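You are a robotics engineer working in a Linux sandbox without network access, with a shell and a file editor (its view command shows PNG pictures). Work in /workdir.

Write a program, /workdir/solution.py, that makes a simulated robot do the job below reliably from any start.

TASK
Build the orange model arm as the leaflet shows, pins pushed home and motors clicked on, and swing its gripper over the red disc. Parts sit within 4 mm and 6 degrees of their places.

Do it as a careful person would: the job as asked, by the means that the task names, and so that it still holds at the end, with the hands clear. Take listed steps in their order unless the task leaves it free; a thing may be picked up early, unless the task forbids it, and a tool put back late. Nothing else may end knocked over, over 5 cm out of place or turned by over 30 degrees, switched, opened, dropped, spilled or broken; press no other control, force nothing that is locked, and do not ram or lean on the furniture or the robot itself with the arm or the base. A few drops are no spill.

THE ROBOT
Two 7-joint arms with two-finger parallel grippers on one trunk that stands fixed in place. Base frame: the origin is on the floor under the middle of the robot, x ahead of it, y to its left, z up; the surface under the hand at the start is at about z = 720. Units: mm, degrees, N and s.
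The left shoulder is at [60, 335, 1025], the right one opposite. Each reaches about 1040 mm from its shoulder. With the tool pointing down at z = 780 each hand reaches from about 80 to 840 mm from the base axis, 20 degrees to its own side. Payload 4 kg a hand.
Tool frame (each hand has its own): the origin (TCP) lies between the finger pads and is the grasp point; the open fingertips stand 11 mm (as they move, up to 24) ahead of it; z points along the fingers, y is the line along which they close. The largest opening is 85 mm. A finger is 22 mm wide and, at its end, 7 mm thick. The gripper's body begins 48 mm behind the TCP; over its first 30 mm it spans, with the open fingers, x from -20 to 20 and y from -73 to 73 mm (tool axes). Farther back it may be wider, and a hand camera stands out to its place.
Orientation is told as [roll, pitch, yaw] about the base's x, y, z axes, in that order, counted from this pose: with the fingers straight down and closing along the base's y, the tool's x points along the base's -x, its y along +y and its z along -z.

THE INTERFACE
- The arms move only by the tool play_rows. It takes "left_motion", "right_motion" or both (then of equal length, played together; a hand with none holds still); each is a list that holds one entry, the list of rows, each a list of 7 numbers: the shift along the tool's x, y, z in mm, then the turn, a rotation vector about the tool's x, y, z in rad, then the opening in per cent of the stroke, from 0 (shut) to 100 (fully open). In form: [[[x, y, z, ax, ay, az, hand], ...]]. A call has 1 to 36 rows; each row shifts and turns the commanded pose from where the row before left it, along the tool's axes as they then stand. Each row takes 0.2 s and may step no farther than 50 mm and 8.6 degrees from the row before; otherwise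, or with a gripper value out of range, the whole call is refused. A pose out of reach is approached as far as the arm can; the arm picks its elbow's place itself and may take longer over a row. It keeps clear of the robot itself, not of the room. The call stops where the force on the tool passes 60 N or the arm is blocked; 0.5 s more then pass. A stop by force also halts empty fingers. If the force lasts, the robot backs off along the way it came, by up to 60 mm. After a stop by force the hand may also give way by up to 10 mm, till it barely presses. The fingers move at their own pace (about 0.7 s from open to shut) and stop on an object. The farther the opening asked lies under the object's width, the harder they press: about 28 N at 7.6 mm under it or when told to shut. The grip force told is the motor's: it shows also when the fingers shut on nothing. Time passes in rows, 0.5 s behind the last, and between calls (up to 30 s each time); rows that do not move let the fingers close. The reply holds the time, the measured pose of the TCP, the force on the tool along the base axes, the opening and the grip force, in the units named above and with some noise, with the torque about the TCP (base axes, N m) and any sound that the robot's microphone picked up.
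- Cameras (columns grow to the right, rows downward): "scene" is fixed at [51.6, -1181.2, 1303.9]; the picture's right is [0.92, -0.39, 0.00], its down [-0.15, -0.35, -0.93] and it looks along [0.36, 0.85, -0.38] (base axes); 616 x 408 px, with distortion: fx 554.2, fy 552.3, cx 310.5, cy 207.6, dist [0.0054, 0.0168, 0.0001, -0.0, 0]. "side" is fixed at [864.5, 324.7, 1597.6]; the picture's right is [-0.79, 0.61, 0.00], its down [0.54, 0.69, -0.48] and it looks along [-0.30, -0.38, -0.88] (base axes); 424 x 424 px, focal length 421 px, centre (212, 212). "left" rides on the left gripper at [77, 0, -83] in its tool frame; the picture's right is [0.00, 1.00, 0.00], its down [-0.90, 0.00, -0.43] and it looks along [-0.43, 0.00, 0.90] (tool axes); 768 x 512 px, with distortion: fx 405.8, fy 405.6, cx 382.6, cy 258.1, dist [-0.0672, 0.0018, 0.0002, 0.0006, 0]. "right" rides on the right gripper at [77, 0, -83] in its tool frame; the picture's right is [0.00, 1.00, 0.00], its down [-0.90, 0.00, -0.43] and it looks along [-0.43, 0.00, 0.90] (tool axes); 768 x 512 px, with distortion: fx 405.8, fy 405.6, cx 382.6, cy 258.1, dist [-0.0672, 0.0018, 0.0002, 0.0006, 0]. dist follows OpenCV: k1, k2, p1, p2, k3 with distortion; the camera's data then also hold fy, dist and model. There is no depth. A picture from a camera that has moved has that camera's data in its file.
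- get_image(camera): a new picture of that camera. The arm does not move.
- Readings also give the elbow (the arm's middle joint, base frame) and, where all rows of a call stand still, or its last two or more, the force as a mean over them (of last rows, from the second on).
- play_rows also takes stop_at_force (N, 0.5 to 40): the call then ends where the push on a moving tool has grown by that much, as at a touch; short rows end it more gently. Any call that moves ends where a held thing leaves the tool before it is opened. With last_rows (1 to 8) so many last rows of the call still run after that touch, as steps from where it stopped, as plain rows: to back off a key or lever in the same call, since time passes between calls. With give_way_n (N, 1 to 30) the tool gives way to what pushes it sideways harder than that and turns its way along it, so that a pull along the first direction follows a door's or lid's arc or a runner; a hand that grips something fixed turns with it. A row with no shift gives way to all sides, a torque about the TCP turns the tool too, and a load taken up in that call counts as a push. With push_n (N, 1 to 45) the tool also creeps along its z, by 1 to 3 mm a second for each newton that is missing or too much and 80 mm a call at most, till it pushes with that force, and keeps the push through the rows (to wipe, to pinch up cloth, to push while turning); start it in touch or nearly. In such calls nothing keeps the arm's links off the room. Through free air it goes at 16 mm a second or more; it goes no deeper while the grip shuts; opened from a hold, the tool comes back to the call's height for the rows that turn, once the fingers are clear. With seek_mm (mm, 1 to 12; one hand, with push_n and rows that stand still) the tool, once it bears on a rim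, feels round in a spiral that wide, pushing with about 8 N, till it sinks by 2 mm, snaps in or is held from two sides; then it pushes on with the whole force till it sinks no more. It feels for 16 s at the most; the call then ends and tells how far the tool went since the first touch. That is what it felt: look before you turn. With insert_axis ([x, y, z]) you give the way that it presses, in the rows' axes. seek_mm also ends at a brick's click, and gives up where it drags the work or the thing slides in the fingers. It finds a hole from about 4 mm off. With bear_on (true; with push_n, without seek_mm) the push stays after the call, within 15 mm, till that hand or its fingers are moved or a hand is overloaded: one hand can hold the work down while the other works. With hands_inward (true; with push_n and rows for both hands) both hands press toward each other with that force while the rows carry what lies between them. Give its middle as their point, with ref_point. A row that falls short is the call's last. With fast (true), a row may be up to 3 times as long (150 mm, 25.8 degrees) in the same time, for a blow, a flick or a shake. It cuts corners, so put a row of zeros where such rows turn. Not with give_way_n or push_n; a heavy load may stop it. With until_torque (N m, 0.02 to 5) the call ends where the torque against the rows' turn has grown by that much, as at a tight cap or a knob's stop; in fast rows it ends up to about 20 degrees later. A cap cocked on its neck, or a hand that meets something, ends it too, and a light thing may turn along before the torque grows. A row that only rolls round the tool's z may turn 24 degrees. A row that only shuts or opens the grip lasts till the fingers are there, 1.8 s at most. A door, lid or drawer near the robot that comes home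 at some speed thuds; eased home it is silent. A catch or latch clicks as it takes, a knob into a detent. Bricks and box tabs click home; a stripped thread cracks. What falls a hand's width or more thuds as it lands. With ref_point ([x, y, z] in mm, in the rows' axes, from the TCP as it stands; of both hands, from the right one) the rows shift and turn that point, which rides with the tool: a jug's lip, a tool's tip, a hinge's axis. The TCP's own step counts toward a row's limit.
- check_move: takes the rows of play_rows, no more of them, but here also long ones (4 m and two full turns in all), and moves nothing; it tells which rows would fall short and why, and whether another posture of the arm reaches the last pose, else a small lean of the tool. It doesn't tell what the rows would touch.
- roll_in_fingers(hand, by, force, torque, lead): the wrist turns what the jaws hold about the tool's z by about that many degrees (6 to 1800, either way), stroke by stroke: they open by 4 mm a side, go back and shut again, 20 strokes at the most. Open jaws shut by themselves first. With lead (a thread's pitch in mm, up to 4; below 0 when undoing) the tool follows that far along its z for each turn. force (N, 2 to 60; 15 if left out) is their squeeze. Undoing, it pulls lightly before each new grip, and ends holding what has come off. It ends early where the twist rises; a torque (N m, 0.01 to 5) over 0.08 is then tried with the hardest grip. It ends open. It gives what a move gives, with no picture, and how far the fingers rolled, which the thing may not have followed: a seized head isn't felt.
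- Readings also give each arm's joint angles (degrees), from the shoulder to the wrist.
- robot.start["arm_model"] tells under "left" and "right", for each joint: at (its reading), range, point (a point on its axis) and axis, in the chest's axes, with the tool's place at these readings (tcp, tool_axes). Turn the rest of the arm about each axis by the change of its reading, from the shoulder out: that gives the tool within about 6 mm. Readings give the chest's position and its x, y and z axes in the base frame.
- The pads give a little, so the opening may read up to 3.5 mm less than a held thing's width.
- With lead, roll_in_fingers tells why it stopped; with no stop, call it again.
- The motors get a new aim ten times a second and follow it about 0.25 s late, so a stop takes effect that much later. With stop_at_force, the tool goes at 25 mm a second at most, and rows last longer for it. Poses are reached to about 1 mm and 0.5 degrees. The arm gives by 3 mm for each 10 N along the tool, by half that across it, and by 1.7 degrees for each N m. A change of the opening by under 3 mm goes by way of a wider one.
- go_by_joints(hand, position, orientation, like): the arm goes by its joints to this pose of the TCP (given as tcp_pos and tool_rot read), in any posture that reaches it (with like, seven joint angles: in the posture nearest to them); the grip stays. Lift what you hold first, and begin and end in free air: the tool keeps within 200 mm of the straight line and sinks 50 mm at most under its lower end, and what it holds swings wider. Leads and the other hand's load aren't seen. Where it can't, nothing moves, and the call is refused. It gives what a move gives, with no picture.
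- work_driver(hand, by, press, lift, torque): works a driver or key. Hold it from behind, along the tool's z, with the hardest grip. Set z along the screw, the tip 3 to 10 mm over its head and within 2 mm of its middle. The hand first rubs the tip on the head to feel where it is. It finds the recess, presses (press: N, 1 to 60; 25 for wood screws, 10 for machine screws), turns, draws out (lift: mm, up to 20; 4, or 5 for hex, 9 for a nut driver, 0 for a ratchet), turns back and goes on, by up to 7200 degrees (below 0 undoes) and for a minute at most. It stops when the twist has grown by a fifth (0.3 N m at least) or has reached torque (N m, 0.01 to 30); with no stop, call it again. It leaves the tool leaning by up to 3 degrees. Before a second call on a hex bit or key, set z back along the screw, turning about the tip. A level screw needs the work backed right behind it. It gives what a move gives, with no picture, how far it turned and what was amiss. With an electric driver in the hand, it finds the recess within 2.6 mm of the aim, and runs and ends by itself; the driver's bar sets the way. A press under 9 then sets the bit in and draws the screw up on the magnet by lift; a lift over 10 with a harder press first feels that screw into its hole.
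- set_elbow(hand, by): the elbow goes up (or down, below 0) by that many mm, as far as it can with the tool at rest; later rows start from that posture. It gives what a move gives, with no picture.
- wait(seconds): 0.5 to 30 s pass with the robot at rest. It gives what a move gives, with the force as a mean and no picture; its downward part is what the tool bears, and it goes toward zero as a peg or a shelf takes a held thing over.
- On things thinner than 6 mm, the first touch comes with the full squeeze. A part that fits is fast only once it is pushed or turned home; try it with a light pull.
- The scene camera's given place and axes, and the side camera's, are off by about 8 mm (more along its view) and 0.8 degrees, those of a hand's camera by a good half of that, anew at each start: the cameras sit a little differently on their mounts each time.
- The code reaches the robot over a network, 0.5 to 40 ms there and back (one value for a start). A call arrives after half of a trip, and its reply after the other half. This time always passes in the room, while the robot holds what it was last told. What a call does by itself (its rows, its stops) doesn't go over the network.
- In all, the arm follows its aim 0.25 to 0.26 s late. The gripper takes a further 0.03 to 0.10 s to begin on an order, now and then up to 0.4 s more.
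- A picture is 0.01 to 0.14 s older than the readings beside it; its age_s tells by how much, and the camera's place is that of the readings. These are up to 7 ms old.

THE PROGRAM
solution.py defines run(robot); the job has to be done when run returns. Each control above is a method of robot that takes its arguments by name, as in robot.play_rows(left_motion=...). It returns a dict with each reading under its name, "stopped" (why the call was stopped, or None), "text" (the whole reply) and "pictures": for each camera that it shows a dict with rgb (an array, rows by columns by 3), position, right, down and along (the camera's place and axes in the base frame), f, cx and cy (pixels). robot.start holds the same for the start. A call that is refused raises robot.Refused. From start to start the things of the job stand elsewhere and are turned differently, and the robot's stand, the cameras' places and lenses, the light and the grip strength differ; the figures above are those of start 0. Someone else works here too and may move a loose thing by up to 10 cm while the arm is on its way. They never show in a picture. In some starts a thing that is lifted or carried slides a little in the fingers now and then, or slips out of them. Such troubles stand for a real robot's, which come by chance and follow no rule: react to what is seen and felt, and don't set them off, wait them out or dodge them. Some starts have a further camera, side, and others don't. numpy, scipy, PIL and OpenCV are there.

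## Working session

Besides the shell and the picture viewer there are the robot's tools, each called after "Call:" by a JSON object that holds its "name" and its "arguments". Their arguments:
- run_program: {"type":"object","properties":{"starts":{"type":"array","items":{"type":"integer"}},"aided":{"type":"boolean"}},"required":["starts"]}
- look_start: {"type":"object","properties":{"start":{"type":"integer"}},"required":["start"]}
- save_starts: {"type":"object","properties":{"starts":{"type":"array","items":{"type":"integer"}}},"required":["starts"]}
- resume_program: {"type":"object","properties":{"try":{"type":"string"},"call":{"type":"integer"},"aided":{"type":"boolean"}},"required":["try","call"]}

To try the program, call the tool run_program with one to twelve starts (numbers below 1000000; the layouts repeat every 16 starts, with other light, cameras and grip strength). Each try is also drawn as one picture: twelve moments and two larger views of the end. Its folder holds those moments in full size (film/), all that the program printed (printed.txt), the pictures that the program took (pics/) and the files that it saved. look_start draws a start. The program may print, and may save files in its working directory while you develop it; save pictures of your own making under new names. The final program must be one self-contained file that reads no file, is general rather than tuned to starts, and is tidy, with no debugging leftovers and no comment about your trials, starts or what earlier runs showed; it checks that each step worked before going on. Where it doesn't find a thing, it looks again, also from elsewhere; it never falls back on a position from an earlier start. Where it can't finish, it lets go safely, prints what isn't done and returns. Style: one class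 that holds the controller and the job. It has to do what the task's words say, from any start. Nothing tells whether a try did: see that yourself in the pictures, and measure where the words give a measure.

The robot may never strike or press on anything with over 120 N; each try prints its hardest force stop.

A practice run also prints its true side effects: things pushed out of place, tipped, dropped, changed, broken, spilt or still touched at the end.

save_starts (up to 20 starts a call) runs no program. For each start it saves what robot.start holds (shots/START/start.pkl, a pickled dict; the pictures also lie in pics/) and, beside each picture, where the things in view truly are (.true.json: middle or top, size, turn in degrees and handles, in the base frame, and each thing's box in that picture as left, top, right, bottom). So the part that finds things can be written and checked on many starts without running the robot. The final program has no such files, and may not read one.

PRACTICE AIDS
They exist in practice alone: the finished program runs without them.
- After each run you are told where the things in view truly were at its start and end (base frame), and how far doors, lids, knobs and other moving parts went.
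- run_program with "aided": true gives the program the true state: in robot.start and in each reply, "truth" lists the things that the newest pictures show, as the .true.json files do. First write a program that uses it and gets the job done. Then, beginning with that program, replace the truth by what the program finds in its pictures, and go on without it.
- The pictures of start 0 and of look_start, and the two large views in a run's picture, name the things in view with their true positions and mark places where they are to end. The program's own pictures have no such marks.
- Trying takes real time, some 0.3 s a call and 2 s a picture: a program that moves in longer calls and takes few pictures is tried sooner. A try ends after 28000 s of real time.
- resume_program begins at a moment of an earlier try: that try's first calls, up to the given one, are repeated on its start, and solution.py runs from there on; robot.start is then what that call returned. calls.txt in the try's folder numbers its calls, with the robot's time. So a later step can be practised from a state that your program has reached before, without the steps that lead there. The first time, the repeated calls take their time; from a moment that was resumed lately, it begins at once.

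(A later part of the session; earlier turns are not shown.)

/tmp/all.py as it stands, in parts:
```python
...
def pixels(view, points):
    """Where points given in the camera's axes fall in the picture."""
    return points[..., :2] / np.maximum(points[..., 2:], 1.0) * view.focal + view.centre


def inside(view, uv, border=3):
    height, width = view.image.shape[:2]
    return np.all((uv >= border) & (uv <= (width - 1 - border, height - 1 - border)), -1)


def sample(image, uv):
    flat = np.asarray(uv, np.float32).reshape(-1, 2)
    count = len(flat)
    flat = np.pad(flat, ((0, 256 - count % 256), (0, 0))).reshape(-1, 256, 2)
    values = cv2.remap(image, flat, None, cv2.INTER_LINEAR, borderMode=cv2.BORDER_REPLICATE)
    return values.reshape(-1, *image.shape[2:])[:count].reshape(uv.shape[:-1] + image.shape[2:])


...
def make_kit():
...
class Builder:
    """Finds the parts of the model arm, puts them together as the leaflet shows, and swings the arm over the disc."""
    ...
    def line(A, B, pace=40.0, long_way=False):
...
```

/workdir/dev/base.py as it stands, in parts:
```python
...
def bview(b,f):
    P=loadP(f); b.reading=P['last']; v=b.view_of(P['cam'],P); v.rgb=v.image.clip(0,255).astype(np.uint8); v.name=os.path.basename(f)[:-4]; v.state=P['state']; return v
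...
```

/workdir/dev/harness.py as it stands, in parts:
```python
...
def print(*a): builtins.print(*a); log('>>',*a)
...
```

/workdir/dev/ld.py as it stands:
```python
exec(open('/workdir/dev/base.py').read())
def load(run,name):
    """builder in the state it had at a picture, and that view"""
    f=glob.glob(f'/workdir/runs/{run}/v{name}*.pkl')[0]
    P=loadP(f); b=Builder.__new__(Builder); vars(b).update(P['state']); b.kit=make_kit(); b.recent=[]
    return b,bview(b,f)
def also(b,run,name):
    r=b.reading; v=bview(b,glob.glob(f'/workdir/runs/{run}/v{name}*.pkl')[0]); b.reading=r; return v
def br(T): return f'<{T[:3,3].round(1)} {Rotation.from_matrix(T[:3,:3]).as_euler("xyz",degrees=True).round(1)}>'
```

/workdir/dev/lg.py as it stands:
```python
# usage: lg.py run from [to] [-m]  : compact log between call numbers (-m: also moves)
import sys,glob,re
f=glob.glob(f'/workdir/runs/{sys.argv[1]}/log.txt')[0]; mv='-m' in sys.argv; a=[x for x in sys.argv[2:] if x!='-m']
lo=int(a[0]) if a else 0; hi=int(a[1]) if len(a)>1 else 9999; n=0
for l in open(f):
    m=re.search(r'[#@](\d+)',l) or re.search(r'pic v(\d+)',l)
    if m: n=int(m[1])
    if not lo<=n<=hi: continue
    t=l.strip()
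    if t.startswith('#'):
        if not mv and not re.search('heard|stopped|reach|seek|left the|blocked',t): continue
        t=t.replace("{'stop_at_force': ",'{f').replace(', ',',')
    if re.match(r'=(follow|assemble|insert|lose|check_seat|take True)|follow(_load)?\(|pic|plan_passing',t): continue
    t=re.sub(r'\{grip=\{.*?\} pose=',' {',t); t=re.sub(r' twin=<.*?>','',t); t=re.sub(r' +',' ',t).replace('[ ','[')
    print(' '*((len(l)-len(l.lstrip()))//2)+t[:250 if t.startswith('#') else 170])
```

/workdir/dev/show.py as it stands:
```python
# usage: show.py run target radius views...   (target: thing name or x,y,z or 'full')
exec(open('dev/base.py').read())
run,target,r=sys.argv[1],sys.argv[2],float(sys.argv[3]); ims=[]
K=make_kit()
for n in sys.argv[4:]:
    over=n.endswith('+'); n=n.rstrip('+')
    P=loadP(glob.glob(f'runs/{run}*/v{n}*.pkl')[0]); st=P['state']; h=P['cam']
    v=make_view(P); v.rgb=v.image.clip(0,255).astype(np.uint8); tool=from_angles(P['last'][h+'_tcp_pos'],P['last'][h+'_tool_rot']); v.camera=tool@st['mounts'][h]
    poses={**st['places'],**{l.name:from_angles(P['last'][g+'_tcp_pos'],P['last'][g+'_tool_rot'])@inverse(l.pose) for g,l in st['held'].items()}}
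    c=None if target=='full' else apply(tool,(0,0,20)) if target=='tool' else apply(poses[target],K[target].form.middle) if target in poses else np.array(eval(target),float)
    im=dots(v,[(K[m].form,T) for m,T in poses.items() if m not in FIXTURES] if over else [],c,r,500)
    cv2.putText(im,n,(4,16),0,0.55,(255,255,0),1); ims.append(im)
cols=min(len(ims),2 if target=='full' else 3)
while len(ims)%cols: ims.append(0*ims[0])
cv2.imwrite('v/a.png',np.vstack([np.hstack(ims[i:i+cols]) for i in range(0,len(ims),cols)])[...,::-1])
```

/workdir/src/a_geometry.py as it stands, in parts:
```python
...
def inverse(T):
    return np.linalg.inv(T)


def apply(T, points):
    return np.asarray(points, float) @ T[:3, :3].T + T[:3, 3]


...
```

```bash
cd /workdir && python3 dev/lg.py 013_start3 250 314 -m | cut -c1-210
```

```text
  =lay_down None cpu 0.7
 =move_aside None cpu 1.8
assemble( shoulder pin ) @250
 plan( shoulder pin <[552.2 114.5 796.6] [-90.1 0.4 -110.5]> ) = {hand=left pick= {<[639.3 315.3 748.3] [178.4 40.1 176. ]> opening=35 cost=4.51} cost=8.49} cpu 13.2
 take( left shoulder pin {<[639.3 315.3 748.3] [178.4 40.1 176. ]> opening=35 cost=4.51} ) @250
  #251 418s/6.8 l 2 [433.9,252.8,877.9] [-0.5,0.1,0.0] F [-0.2,-0.28,-0.14] w 34.7 0.1
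  #253 423s/2.9 l 11 [595.5,314.1,800.6] [1.3,-40.1,-3.7] F [0.5,0.4,-0.8] w 34.7 0.1
  refine shoulder pin 0.79 1.00 <[659.8 315.4 736. ] [-64.9 1.2 -87.8]> d [-0.9 0.6 1.2] [-0.1 -4.7 2.2]
  #255 426s/2.4 l 5 {f6} [626.1,315.0,765.3] [1.6,-39.9,0.9] F [-0.2,1.0,-0.6] w 34.7 0.0
  #256 427s/1.0 l 2 {f6} [636.6,313.9,754.9] [1.8,-40.3,0.9] F [-1.1,-0.3,0.2] w 34.7 0.1
  #257 428s/0.8 l 1 {f6} [641.1,314.0,747.2] [1.6,-39.9,1.5] F [-0.4,0.9,0.0] w 34.7 0.0
  #258 428s/0.6 l 1 {f6} [639.9,314.7,748.8] [1.3,-40.4,1.3] F [0.3,0.2,0.5] w 34.7 0.1
  #259 430s/1.2 l 2 [641.0,314.8,749.0] [1.3,-40.4,1.2] F [0.29,-1.5,0.2] w 22.0 42.1
  #260 431s/2.6 l 3 [640.0,314.8,773.3] [1.4,-40.4,1.3] F [0.1,0.4,-1.1] w 22.0 41.6
 insert( shoulder pin left {<[539. 114. 815.2] [164. 14.4 155.4]> opening=42 cost=3.47} ) @260
  #262 435s/5.1 l 17 [487.2,133.2,812.8] [16.0,-14.7,-24.6] F [0.4,0.1,0.4] w 22.0 41.2
   refine shoulder pin 0.73 0.95 <[503.3 133.3 792.9] [93.6 74.4 73.9]> d [1.4 0.2 2.8] [-0.6 1.4 0.1]
   refine turret 0.83 0.94 <[575.1 110.5 754.1] [-0.3 -0.1 -110.4]> d [0.1 -0.1 0.5] [-0.2 -0.5 0.1]
  #264 437s/2.1 l 2 {f6} [503.8,128.1,819.2] [15.2,-15.4,-25.4] F [0.2,0.3,0.5] w 22.0 41.9
  #265 438s/1.0 l 1 {f6} [508.7,124.9,816.6] [15.3,-15.3,-25.3] F [1.1,-0.9,0.3] w 22.0 42.1
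  #266 438s/1.1 l 1 {f6} [512.1,125.0,817.7] [15.3,-15.4,-24.9] F [-1.2,-0.3,0.1] w 22.0 42.5
  #267 439s/1.0 l 1 {f6} [510.6,124.4,816.9] [15.7,-15.7,-25.6] F [-0.3,-0.1,-0.1] w 22.0 42.1
  #268 441s/4.2 l 7 {f4} [535.0,114.9,816.9] [15.7,-15.4,-25.5] F [-1.0,0.3,-1.0] w 22.0 41.7
  #269 442s/2.5 l 2 [535.6,114.3,817.6] [15.7,-15.4,-25.5] F [0.09,-0.06,-0.23] w 42.6 0.0
  #270 443s/1.2 l 3 [525.4,110.4,841.4] [15.7,-15.5,-25.6] F [-0.3,-0.6,-0.2] w 42.6 0.3
  #271 444s/1.1 l 3 [509.9,104.7,881.7] [15.7,-15.4,-25.5] F [0.1,-0.3,0.4] w 42.6 0.0
   refine turret 0.81 0.71 <[575.9 110.2 754.1] [-0.8 0.1 -103.6]> d [-0. 0.9 0. ] [-0.5 0.1 6.8]
  check_seat( shoulder pin ) @272
   refine shoulder pin 0.22 0.80 <[553.9 112.5 798. ] [-91.1 0. -105.1]> d [-1.2 -0.5 0.5] [-0.2 1.5 -0. ]
   refine shoulder pin 0.40 0.85 <[546.1 115.1 796.3] [-90.7 -0. -107. ]> d [-1.8 1.3 -1.7] [0.1 3.4 -0. ]
   refine shoulder pin 0.43 0.89 <[542. 116. 797.7] [-90.7 -0.1 -106.9]> d [-1.7 -0.1 0.1] [0.1 3.2 -0.1]
   refine shoulder pin 0.28 0.93 <[537.7 115.4 799.5] [-91.6 0.1 -102.5]> d [-0.1 -1.8 2. ] [-0.8 -1.2 0. ]
   refine shoulder pin 0.22 1.00 <[528.3 117.2 796.9] [-90.6 0. -104.6]> d [0.3 0.9 -1.5] [0.2 0.9 -0. ]
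assemble( shoulder pin ) @272
 squeeze( shoulder pin ) @272
  approach( shoulder pin [{pose=<[0. 13.7 7.6] [90. 0. 0.]> width=66 cost=0} {pose=<[0. 17.7 7.6] [90. 0. 0.]> width=66 cost=0.50} {pose=<[0. 13.7 7.6] [-90. 0. 180.]> widt
   #274 449s/3.4 l 15 [369.9,450.2,1009.1] [-0.1,-0.2,69.6] F [-0.2,0.3,-0.3] w 42.6 0.0
   #275 451s/1.3 r 2 [371.2,-449.9,1009.7] [-0.1,-0.1,-69.9] F [-0.04,-0.03,0.01] w 84.7 0.0
   #277 455s/3.7 r 16 [552.3,49.2,855.8] [-1.3,45.0,-104.4] F [1.0,0.9,0.7] w 84.7 0.0
    refine turret 0.83 0.96 <[576.3 110.1 754. ] [-0.5 0.1 -103.2]> d [-0. 0.5 -0.1] [0.3 -0. 0.4]
   #279 457s/2.4 r 5 {f6} [563.3,80.0,827.6] [-0.8,45.2,-104.0] F [0.2,0.5,-0.6] w 84.7 0.0
   #280 458s/1.2 r 2 {f6} [563.9,91.1,812.9] [-0.4,44.8,-103.3] F [0.7,0.5,0.4] w 84.7 0.2
   #281 459s/0.9 r 1 {f6} [564.0,95.2,810.0] [-0.8,45.2,-103.5] F [0.6,-0.1,-0.7] w 84.7 0.0
   #282 460s/0.9 r 1 {f6} [564.7,95.6,810.0] [-0.8,45.2,-104.0] F [-0.3,-0.5,-0.2] w 84.7 0.0
  =approach [right {<[564.6 95.8 809.7] [-178.9 -45.1 75.5]> opening=85.00 cost=2.28}] cpu 1.1
  #283 461s/3.2 r 2 [569.0,92.0,813.6] [-1.0,45.3,-104.8] F [0.58,-3.05,3.59] w 34.3 41.8
  #284 463s/3.1 r 2 [568.8,92.2,813.6] [-1.1,45.3,-105.0] F [-0.03,0.01,0.16] w 84.8 0.0
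  #285 464s/1.3 r 3 [561.4,78.4,827.1] [-1.1,45.3,-104.5] F [0.4,-0.1,0.6] w 84.8 0.1
  #286 466s/1.6 r 3 [555.1,45.7,859.1] [-1.1,45.3,-104.6] F [0.3,0.2,0.0] w 84.8 0.1
   refine pedestal 0.78 0.42 <[576.7 110.6 730.1] [0.2 -0. -90.3]> d [-0.5 0.5 0. ] [-0.1 0.1 0.1]
   refine turret 0.78 0.72 <[576.7 110.9 754. ] [0.1 0.2 -108.2]> d [-0.3 -0.2 0. ] [0.8 0.1 -5.1]
   refine shoulder pin 0.76 0.83 <[546.2 118.6 795.7] [-89.8 0.2 -112.3]> d [-0.1 0. -0.6] [-0. 0.7 -0. ]
 =squeeze None cpu 1.5
assemble( shoulder pin ) @287
 squeeze( shoulder pin ) @287
  approach( shoulder pin [{pose=<[0. 13.7 7.6] [90. 0. 0.]> width=66 cost=0} {pose=<[0. 17.7 7.6] [90. 0. 0.]> width=66 cost=0.50} {pose=<[0. 13.7 7.6] [-90. 0. 180.]> widt
   #289 468s/0.9 r 2 [548.5,50.4,859.1] [0.0,45.5,-108.3] F [0.5,0.0,-0.7] w 84.8 0.0
    refine turret 0.84 1.02 <[576.5 110.9 754. ] [0.2 0.1 -109.3]> d [0. -0.2 -0. ] [0.1 -0.1 -1.1]
   #291 470s/1.9 r 5 {f6} [557.1,84.5,823.8] [0.4,44.9,-109.1] F [-0.1,-0.9,-0.1] w 84.8 0.1
   #292 472s/1.0 r 2 {f6} [561.8,93.2,813.9] [0.4,44.9,-109.1] F [-0.6,0.2,0.5] w 84.8 0.2
   #293 472s/0.8 r 1 {f6} [562.2,98.0,810.8] [0.0,45.3,-109.3] F [-0.1,-0.4,-0.2] w 84.8 0.1
   #294 473s/0.8 r 1 {f6} [562.5,98.9,809.3] [-0.1,45.3,-109.4] F [-0.5,0.1,-0.6] w 84.8 0.1
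   #295 474s/0.8 r 1 {f6} [563.8,97.6,808.6] [0.4,44.9,-109.1] F [0.8,0.5,0.0] w 84.8 0.0
  =approach [right {<[563.4 97.6 809.5] [179.8 -45.2 71.9]> opening=85.00 cost=2.31}] cpu 1.1
  #296 475s/3.0 r 2 [566.8,94.6,813.3] [0.5,45.1,-109.2] F [-0.19,-2.84,4.09] w 35.0 41.9
  #297 478s/3.4 r 2 [566.8,92.9,814.4] [0.1,45.3,-109.7] F [-0.03,-0.24,0.31] w 85.2 0.0
  #298 479s/1.2 r 3 [558.2,79.2,825.8] [0.6,44.9,-108.9] F [0.5,0.0,1.1] w 85.2 0.2
  #299 480s/1.3 r 3 [546.7,50.4,856.8] [0.6,44.9,-108.9] F [0.0,0.4,0.5] w 85.2 0.1
   refine pedestal 0.78 0.43 <[575.9 110.7 730.1] [0.3 -0.2 -90.5]> d [-0.1 -0.8 0. ] [0.1 -0.1 -0.1]
   refine turret 0.85 0.72 <[575.8 111.1 754. ] [0.3 0.2 -113. ]> d [-0. 0.1 -0. ] [0.1 0.2 -3.6]
   refine shoulder pin 0.69 0.83 <[545.9 122.3 795.5] [-89.6 0.1 -117.5]> d [-0.8 -0.1 -0.4] [0.1 0.4 -0. ]
 =squeeze None cpu 1.5
assemble( shoulder pin ) @300
 squeeze( shoulder pin ) @300
  approach( shoulder pin [{pose=<[0. 13.7 7.6] [90. 0. 0.]> width=66 cost=0} {pose=<[0. 17.7 7.6] [90. 0. 0.]> width=66 cost=0.50} {pose=<[0. 13.7 7.6] [-90. 0. 180.]> widt
   #302 482s/0.9 r 2 [542.7,52.9,857.5] [0.6,44.9,-112.3] F [1.2,-0.7,0.0] w 85.2 0.1
    refine turret 0.84 1.01 <[576. 111.5 753.8] [-0. 0.2 -113.8]> d [-0.4 -0. -0.2] [-0.4 0.1 -0.9]
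   #304 485s/1.8 r 5 {f6} [556.4,84.8,823.4] [0.0,45.8,-113.7] F [0.5,0.0,-0.6] w 85.2 0.0
   #305 486s/0.9 r 2 {f6} [558.9,97.0,813.3] [-0.1,46.3,-114.1] F [0.3,-0.7,0.1] w 85.2 0.0
   #306 487s/0.6 r 1 {f6} [562.4,99.6,809.0] [0.0,46.3,-114.0] F [0.4,0.5,0.2] w 85.2 0.2
   #307 488s/0.7 r 1 {f6} [560.9,98.6,808.9] [0.0,46.3,-114.0] F [0.1,0.1,1.4] w 85.2 0.0
  =approach [right {<[561.3 99.1 809.3] [179.5 -45.2 67.3]> opening=85.00 cost=2.34}] cpu 1.6
  #308 489s/2.2 r 2 [564.7,94.4,813.1] [-0.1,46.2,-114.3] F [0.53,-3.4,3.88] w 34.5 40.7
  #309 491s/3.2 r 2 [564.5,93.6,813.2] [-0.2,46.2,-114.3] F [0.08,0.05,0.14] w 85.2 0.1
  #310 492s/0.9 r 3 [553.4,80.6,827.2] [-0.1,46.2,-113.8] F [0.0,-0.2,0.4] w 85.2 0.1
  #311 494s/1.1 r 3 [540.0,51.3,857.3] [-0.1,46.3,-113.8] F [-0.6,0.0,-0.2] w 85.2 0.1
   refine pedestal 0.76 0.46 <[576.4 110.6 730.1] [0. 0.1 -90.9]> d [0.1 0.4 -0. ] [-0.3 0.2 -0.5]
   refine turret 0.14 0.77 <[576.7 111.9 756.8] [-0.9 0.6 -114.1]> d [-0.7 -0.1 3. ] [-0.5 0.3 0.3]
   refine shoulder pin 0.25 0.84 <[545.4 124.4 795.3] [-90.3 0.3 -119.9]> d [-0.6 -0. -2.2] [-0. 1. 0.]
 =squeeze None cpu 2.0
assemble( shoulder pin ) @312
 squeeze( shoulder pin ) @312
  approach( shoulder pin [{pose=<[0. 13.7 7.6] [90. 0. 0.]> width=66 cost=0} {pose=<[0. 17.7 7.6] [90. 0. 0.]> width=66 cost=0.50} {pose=<[0. 13.7 7.6] [-90. 0. 180.]> widt
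   #314 502s/4.3 r 33 [539.6,51.2,858.3] [0.6,-45.2,65.4] F [-0.1,-0.3,0.3] w 85.2 0.0
```

```bash
cd /workdir && python3 dev/show.py 013_start3 turret 70 263 263+ 272 278 287 290
```

```text
(no output)
```

View /workdir/v/a.png

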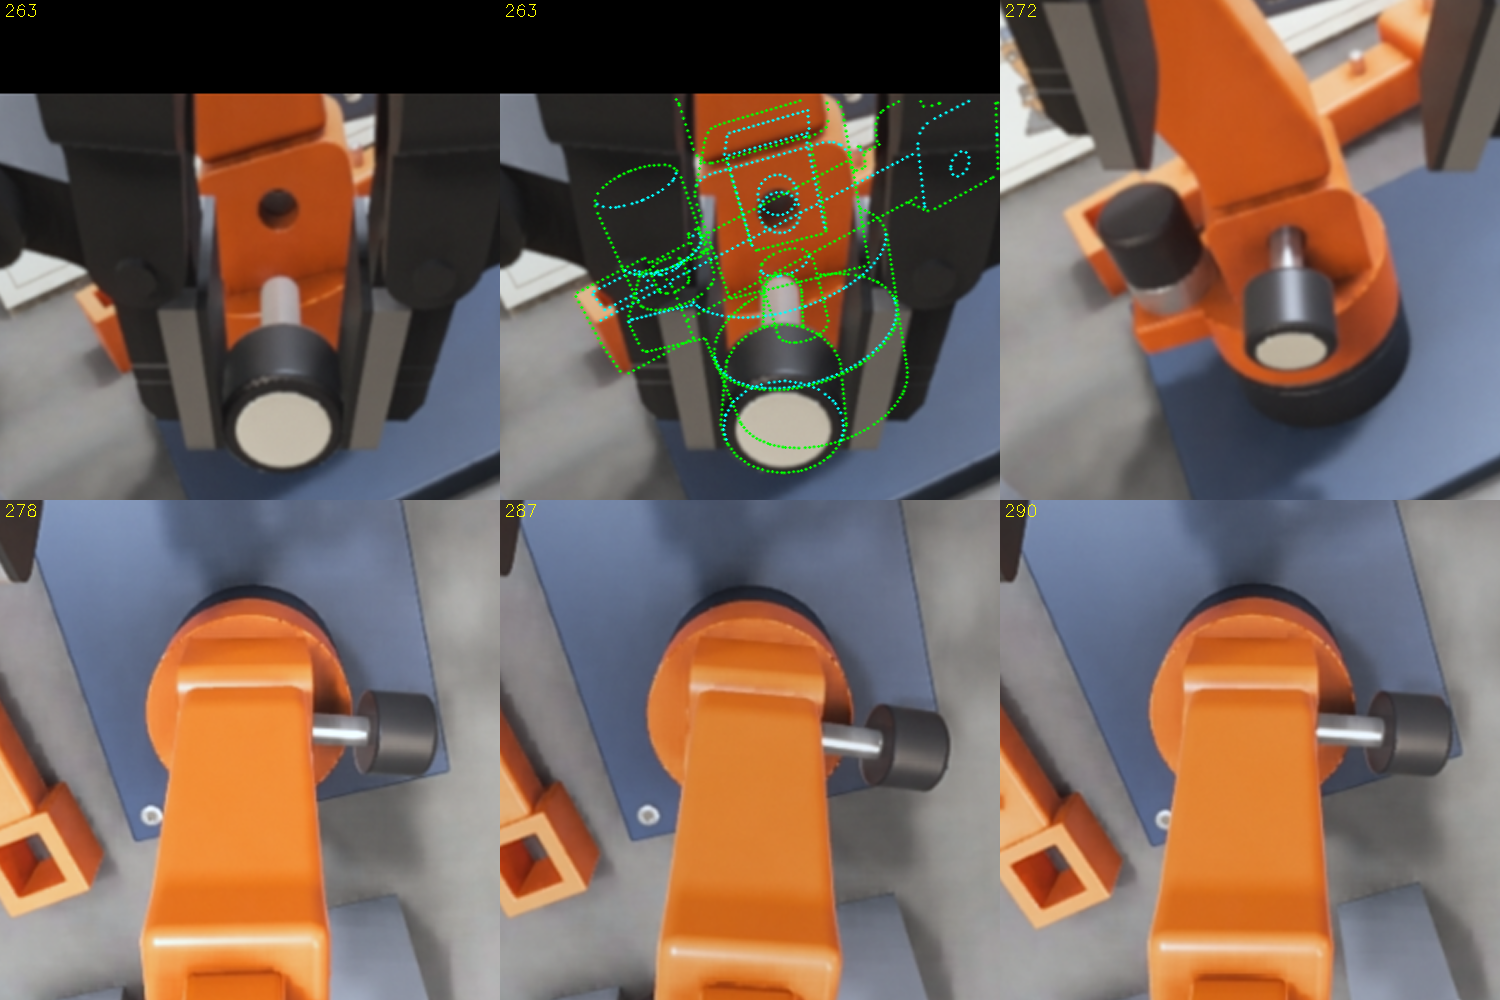

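```bash
cd /workdir && python3 dev/lg.py 013_start1 284 325 -m | cut -c1-230; tail -12 runs/013_start1/log.txt | cut -c1-200
```

```text
   refine pedestal 0.81 0.44 <[676.4 -40.2 729.8] [-0. 0.6 -89.4]> d [0.3 0.2 0. ] [0.2 0.3 0. ]
   refine turret 0.82 0.67 <[676.4 -40.5 754.2] [0.1 0.1 -114.4]> d [-0. -0.5 0.1] [-0. -0.2 -0.2]
   refine shoulder pin 0.77 0.72 <[659.8 -37.5 797.1] [-89.9 0.1 -113.5]> d [0. 0. -0.3] [0. -1. -0.]
 =squeeze None cpu 1.1
assemble( forearm ) @284
 plan( forearm <[679.6 -33. 886. ] [0. 1. -114.5]> ) = None cpu 1.1
 move_aside( forearm ) @284
  take( right forearm {<[826.8 -275.9 752.3] [-164. 0. -93.3]> opening=56 cost=0.32} ) @284
   #285 443s/2.7 r 2 [642.6,-97.9,859.6] [-0.3,45.1,-114.6] F [-0.08,-0.25,0.11] w 56.0 0.0
   #287 449s/6.0 r 29 [805.9,-275.6,819.6] [-16.0,-0.1,86.6] F [0.6,-0.4,-0.4] w 56.0 0.0
   refine forearm 0.83 0.68 <[830.8 -276. 719.9] [0. 0. -93.4]> d [-0.1 -0.1 -0. ] [0. -0. -0.1]
   #289 452s/2.5 r 5 {f6} [821.0,-275.8,772.9] [-15.9,-0.1,86.6] F [-0.2,0.5,0.1] w 56.0 0.0
   #290 453s/1.4 r 2 {f6} [825.2,-275.3,757.5] [-15.9,-0.1,86.6] F [0.0,1.1,0.0] w 56.0 0.0
   #291 454s/0.9 r 1 {f6} [826.6,-275.8,752.5] [-15.9,-0.1,86.6] F [-0.3,0.7,-0.2] w 56.0 0.1
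   #292 455s/1.8 r 2 [828.2,-275.2,758.8] [-16.1,-0.2,86.8] F [-0.92,0.11,3.76] w 33.8 44.5
   #293 457s/2.0 r 3 [826.7,-275.5,777.1] [-16.0,0.0,86.7] F [-0.5,-0.7,-2.8] w 32.5 38.5
  lay_down( right ) @293
   #295 461s/9.0 r 19 [411.1,-394.5,783.9] [-15.7,-0.2,180.0] F [-0.5,-0.3,-1.8] w 32.5 38.2
    refine forearm 0.44 0.55 <[409.5 -389. 746.7] [-0. 4.5 1.1]> d [-1.5 1.6 -4.8] [0.2 4.3 1.1]
    refine forearm 0.47 0.57 <[407.9 -387.3 741.6] [0.2 4.3 0.4]> d [0.4 0.6 -0.4] [0.5 -1.7 -1.2]
    refine forearm 0.46 0.64 <[396.1 -385.7 730. ] [-1.2 -5.8 -1.2]> d [0. -1.6 1.4] [-0.9 -0.3 0.4]
    refine forearm 0.47 0.73 <[387.5 -383.1 727.1] [0.2 2.2 0.8]> d [3.7 -0.3 2.7] [0.5 -3.8 -0.9]
    refine forearm 0.37 0.59 <[415.1 -383. 723.1] [0.3 -18.1 -5.8]> d [-5.4 -0.4 -0. ] [-0.4 4.7 0.9]
   #297 463s/2.4 r 2 {f4} [411.8,-394.6,775.3] [-15.7,-0.2,180.0] F [0.5,-0.2,-1.8] w 32.5 38.0
   #298 464s/1.3 r 2 [411.9,-394.6,775.4] [-15.7,-0.2,180.0] F [-0.08,-0.16,-0.39] w 55.7 0.1 heard: thud
   #299 465s/1.0 r 3 [411.8,-401.7,799.4] [-15.7,-0.1,180.0] F [0.2,0.0,-0.3] w 55.7 0.1
   #300 466s/1.1 r 3 [411.5,-413.1,842.6] [-15.7,-0.1,179.9] F [-0.4,-1.1,-0.3] w 55.7 0.1
   lose( forearm ) @301
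  =lay_down None cpu 1.1
 =move_aside None cpu 1.9
assemble( forearm ) @301
 find( forearm ) @301
  look_at( [467.5 -397. 719.9] 380 [] ) @301
   #303 468s/1.8 r 7 [573.9,-396.0,973.1] [0.1,-4.4,180.0] F [-0.2,-0.2,0.0] w 55.7 0.1
   #304 470s/1.1 r 2 [573.9,-396.1,973.1] [0.1,-4.4,180.0] F [0.07,-0.06,0.08] w 85.1 0.1
  =look_at [v305r] cpu 0.3
  recognise( forearm [v305r] ) = {pose=<[571.7 -525.3 759.5] [147.3 2.9 -6.3]> score=0.12 share=0.67} cpu 3.4
  look_at( [467.5 -397. 719.9] 380 [v305r] ) @305
   #307 477s/3.1 r 15 [398.2,-308.0,970.2] [14.5,-1.5,-86.8] F [-0.3,0.4,-0.7] w 85.1 0.0
  =look_at [v308r] cpu 0.5
  recognise( forearm [v305r v308r] ) = {pose=<[439.2 -327.9 759.5] [147.3 2.9 90.7]> score=0.10 share=1.30} cpu 7.1
  look_at( [566.1 -410.1 719.9] 380 [v305r v308r] ) @308
   #310 492s/4.4 r 36 [474.5,-461.9,973.4] [-0.1,-4.4,30.1] F [-0.6,-0.7,-0.4] w 85.1 0.1
  =look_at [v311r] cpu 0.9
  recognise( forearm [v308r v311r] ) = {pose=<[449.6 -368.8 719.9] [-0. -0. 90.2]> score=0.13 share=1.41} cpu 6.4
  look_at( [566. -110.1 719.9] 380 [v305r v308r v311r] ) @311
   #313 507s/4.4 r 36 [375.8,-449.0,1008.4] [0.5,-0.2,-83.9] F [-0.1,0.0,-0.8] w 85.1 0.0
   #314 508s/0.8 r 3 [370.2,-447.8,1010.6] [-0.2,-0.2,-70.2] F [0.9,0.0,-0.1] w 85.1 0.0
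   #316 512s/2.3 l 16 [605.9,-53.6,983.8] [10.0,30.1,94.7] F [0.2,0.1,-0.5] w 20.7 0.1
   #317 513s/1.0 l 2 [606.1,-53.3,983.9] [10.0,30.1,94.7] F [0.14,0.07,0.26] w 85.1 0.0
  =look_at [v318l] cpu 1.0
  recognise( forearm [v311r v318l] ) = {pose=<[735.8 -572.4 759.5] [147.3 2.9 -13.8]> score=0.11 share=0.95} cpu 5.5
  look_at( [806.1 -410. 719.9] 380 [v305r v308r v311r v318l] ) @318
   #320 523s/3.7 l 16 [368.9,451.3,1009.9] [-0.2,0.0,69.7] F [0.1,-0.2,0.0] w 85.1 0.0
   #322 528s/3.7 r 22 [776.5,-530.2,964.2] [-25.8,8.6,142.2] F [-0.1,-0.2,0.2] w 85.1 0.0
  =look_at [v323r] cpu 0.7
  recognise( forearm [v318l v323r] ) = {pose=<[790.9 -542. 735.8] [90. -0. -90.9]> score=0.14 share=0.91} cpu 4.3
  look_at( [806. -110. 719.9] 380 [v308r v311r v318l v323r] ) @323
   #325 538s/5.2 r 22 [370.1,-448.8,1010.8] [0.2,-0.3,-70.1] F [-0.2,0.5,0.8] w 85.1 0.1
<run_path>.Stuck: the forearm was not found

>> EXC Stuck('the forearm was not found')
   seat pedestal [-0.1  0.5  0.6] <[676.4 -40.2 729.8] [ -0.    0.6 -89.4]>
   seat post [-0.7  0.7  0.2] <[ 676.5 -185.6  729.2] [ -0.   -0.2 -89.8]>
   seat turret [0.6 0.  0.5] <[676.4 -40.5 754.2] [   0.1    0.1 -114.4]>
   seat cradle [0.3 0.2 0.6] <[ 676.5 -185.5  789.5] [  0.5  -0.6 -89.5]>
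   seat black motor [0.2 1.  0.3] <[689.6 -11.4 778.5] [   0.1   -0.2 -114.2]>
   seat disc [-1.8  0.5  3. ] <[ 676.8 -185.1  800.8] [  2.5   1.7 -89.2]>
   seat lower arm [0.4 0.9 0.9] <[677.  -38.7 848.2] [   0.     1.  -114.5]>
   seat shoulder pin [0.3 0.  1. ] <[659.8 -37.5 797.1] [ -89.9    0.1 -113.5]>
>> built 8 real 959 robot 748
```

```bash
cd /workdir && python3 dev/show.py 013_start1 full 0 288 296 301 305; ls shots/1/pics
```

```text
000_left.json
000_left.png
000_left.true.json
000_right.json
000_right.png
000_right.true.json
000_scene.json
000_scene.png
000_scene.true.json
000_side.json
000_side.png
000_side.true.json
```

View /workdir/v/a.png

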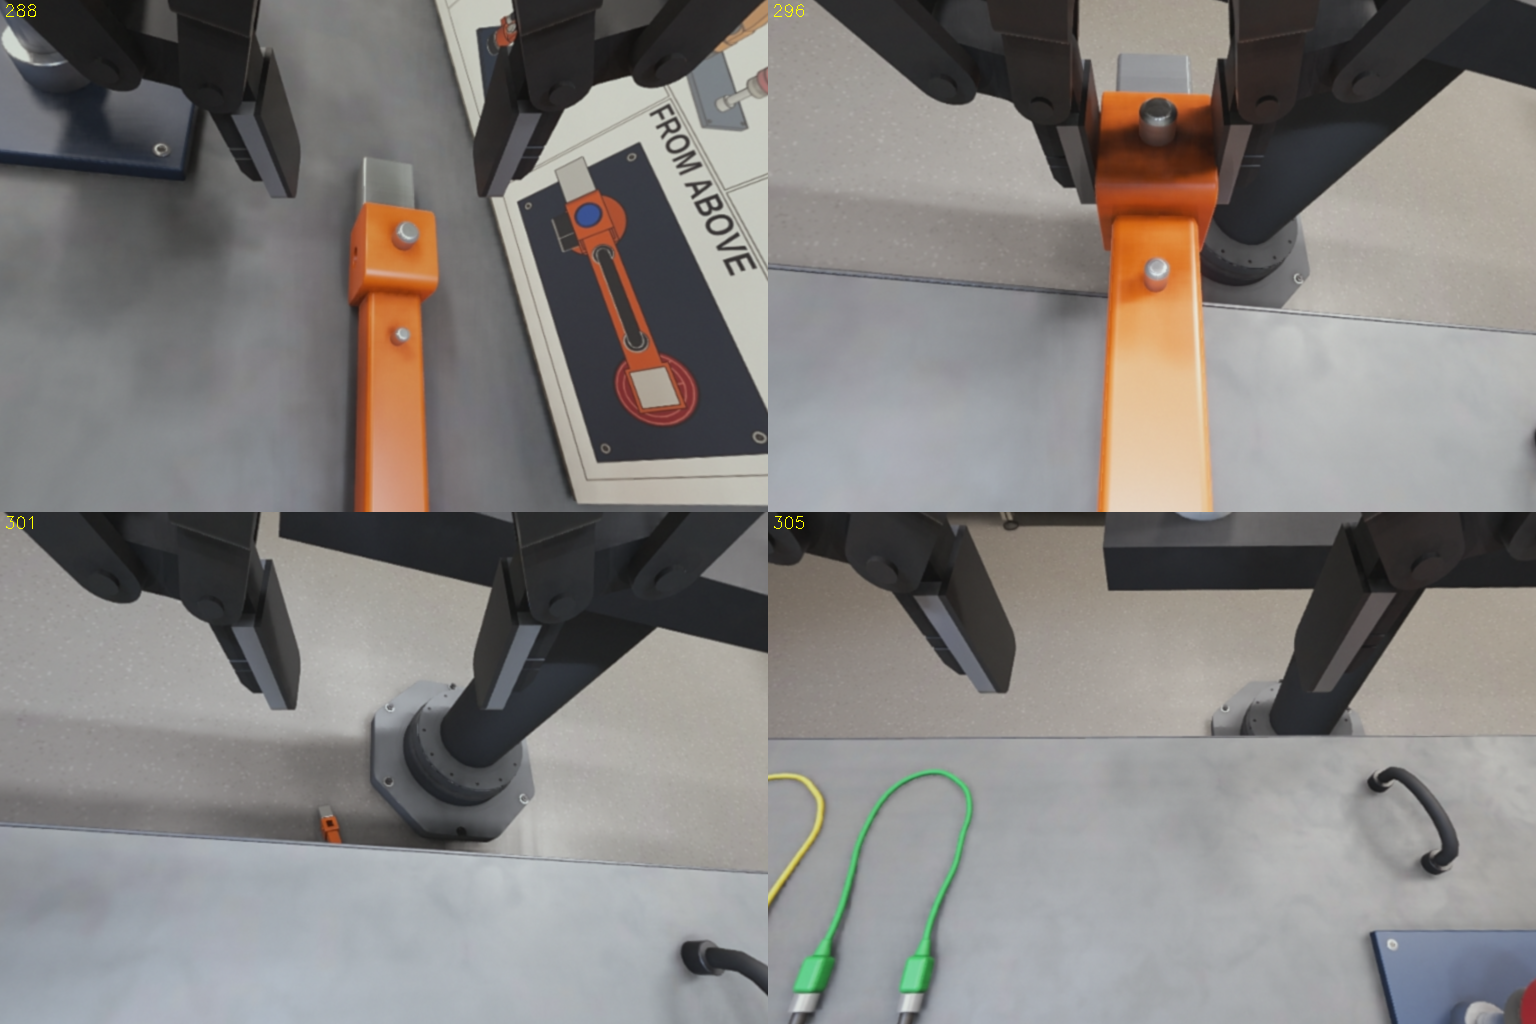

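```bash
cd /workdir && cat > dev/mosaic.py <<'E'
exec(open('dev/ld.py').read())
out=[]
for run in sys.argv[1:]:
    fs=sorted(glob.glob(f'runs/{run}/s*.pkl')); st,n=pickle.load(open(fs[0],'rb'))
    b=Builder.__new__(Builder); vars(b).update(st); b.kit=make_kit()
    xs,ys=np.arange(-560,700,1.0),np.arange(380,-300,-1.0)
    G=np.stack([*np.meshgrid(xs,ys),np.zeros((len(ys),len(xs)))],-1); W=apply(b.places['plate'],G.reshape(-1,3))
    im=np.zeros((len(W),3),np.float32); best=np.full(len(W),1e9)
    for f in sorted(glob.glob(f'runs/{run}/v*.pkl')):
        if int(os.path.basename(f)[1:4])>n: break
        v=bview(b,f); L=apply(inverse(v.camera),W); uv=pixels(v,L); ok=inside(v,uv)&(L[:,2]>50)&(uv[:,1]<300)
        d=np.linalg.norm(L,axis=1); ok&=d<best; im[ok]=sample(v.image,uv[ok]); best[ok]=d[ok]
    im=im.reshape(len(ys),len(xs),3).clip(0,255).astype(np.uint8).copy()
    for x in range(-500,700,100): cv2.line(im,(x+560,0),(x+560,679),(255,255,0),1); cv2.putText(im,str(x),(x+562,12),0,.4,(255,255,0))
    for y in range(-300,400,100): cv2.line(im,(0,380-y),(1259,380-y),(255,255,0),1); cv2.putText(im,str(y),(2,378-y),0,.4,(255,255,0))
    out.append(im); print(run,b.places['plate'][:3,3])
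cv2.imwrite('v/a.png',np.vstack(out)[...,::-1])
E
python3 dev/mosaic.py 013_start1 013_start15
```

```text
013_start1 [675.98 -40.06 719.87]
013_start15 [575.89 -39.92 720.06]
```

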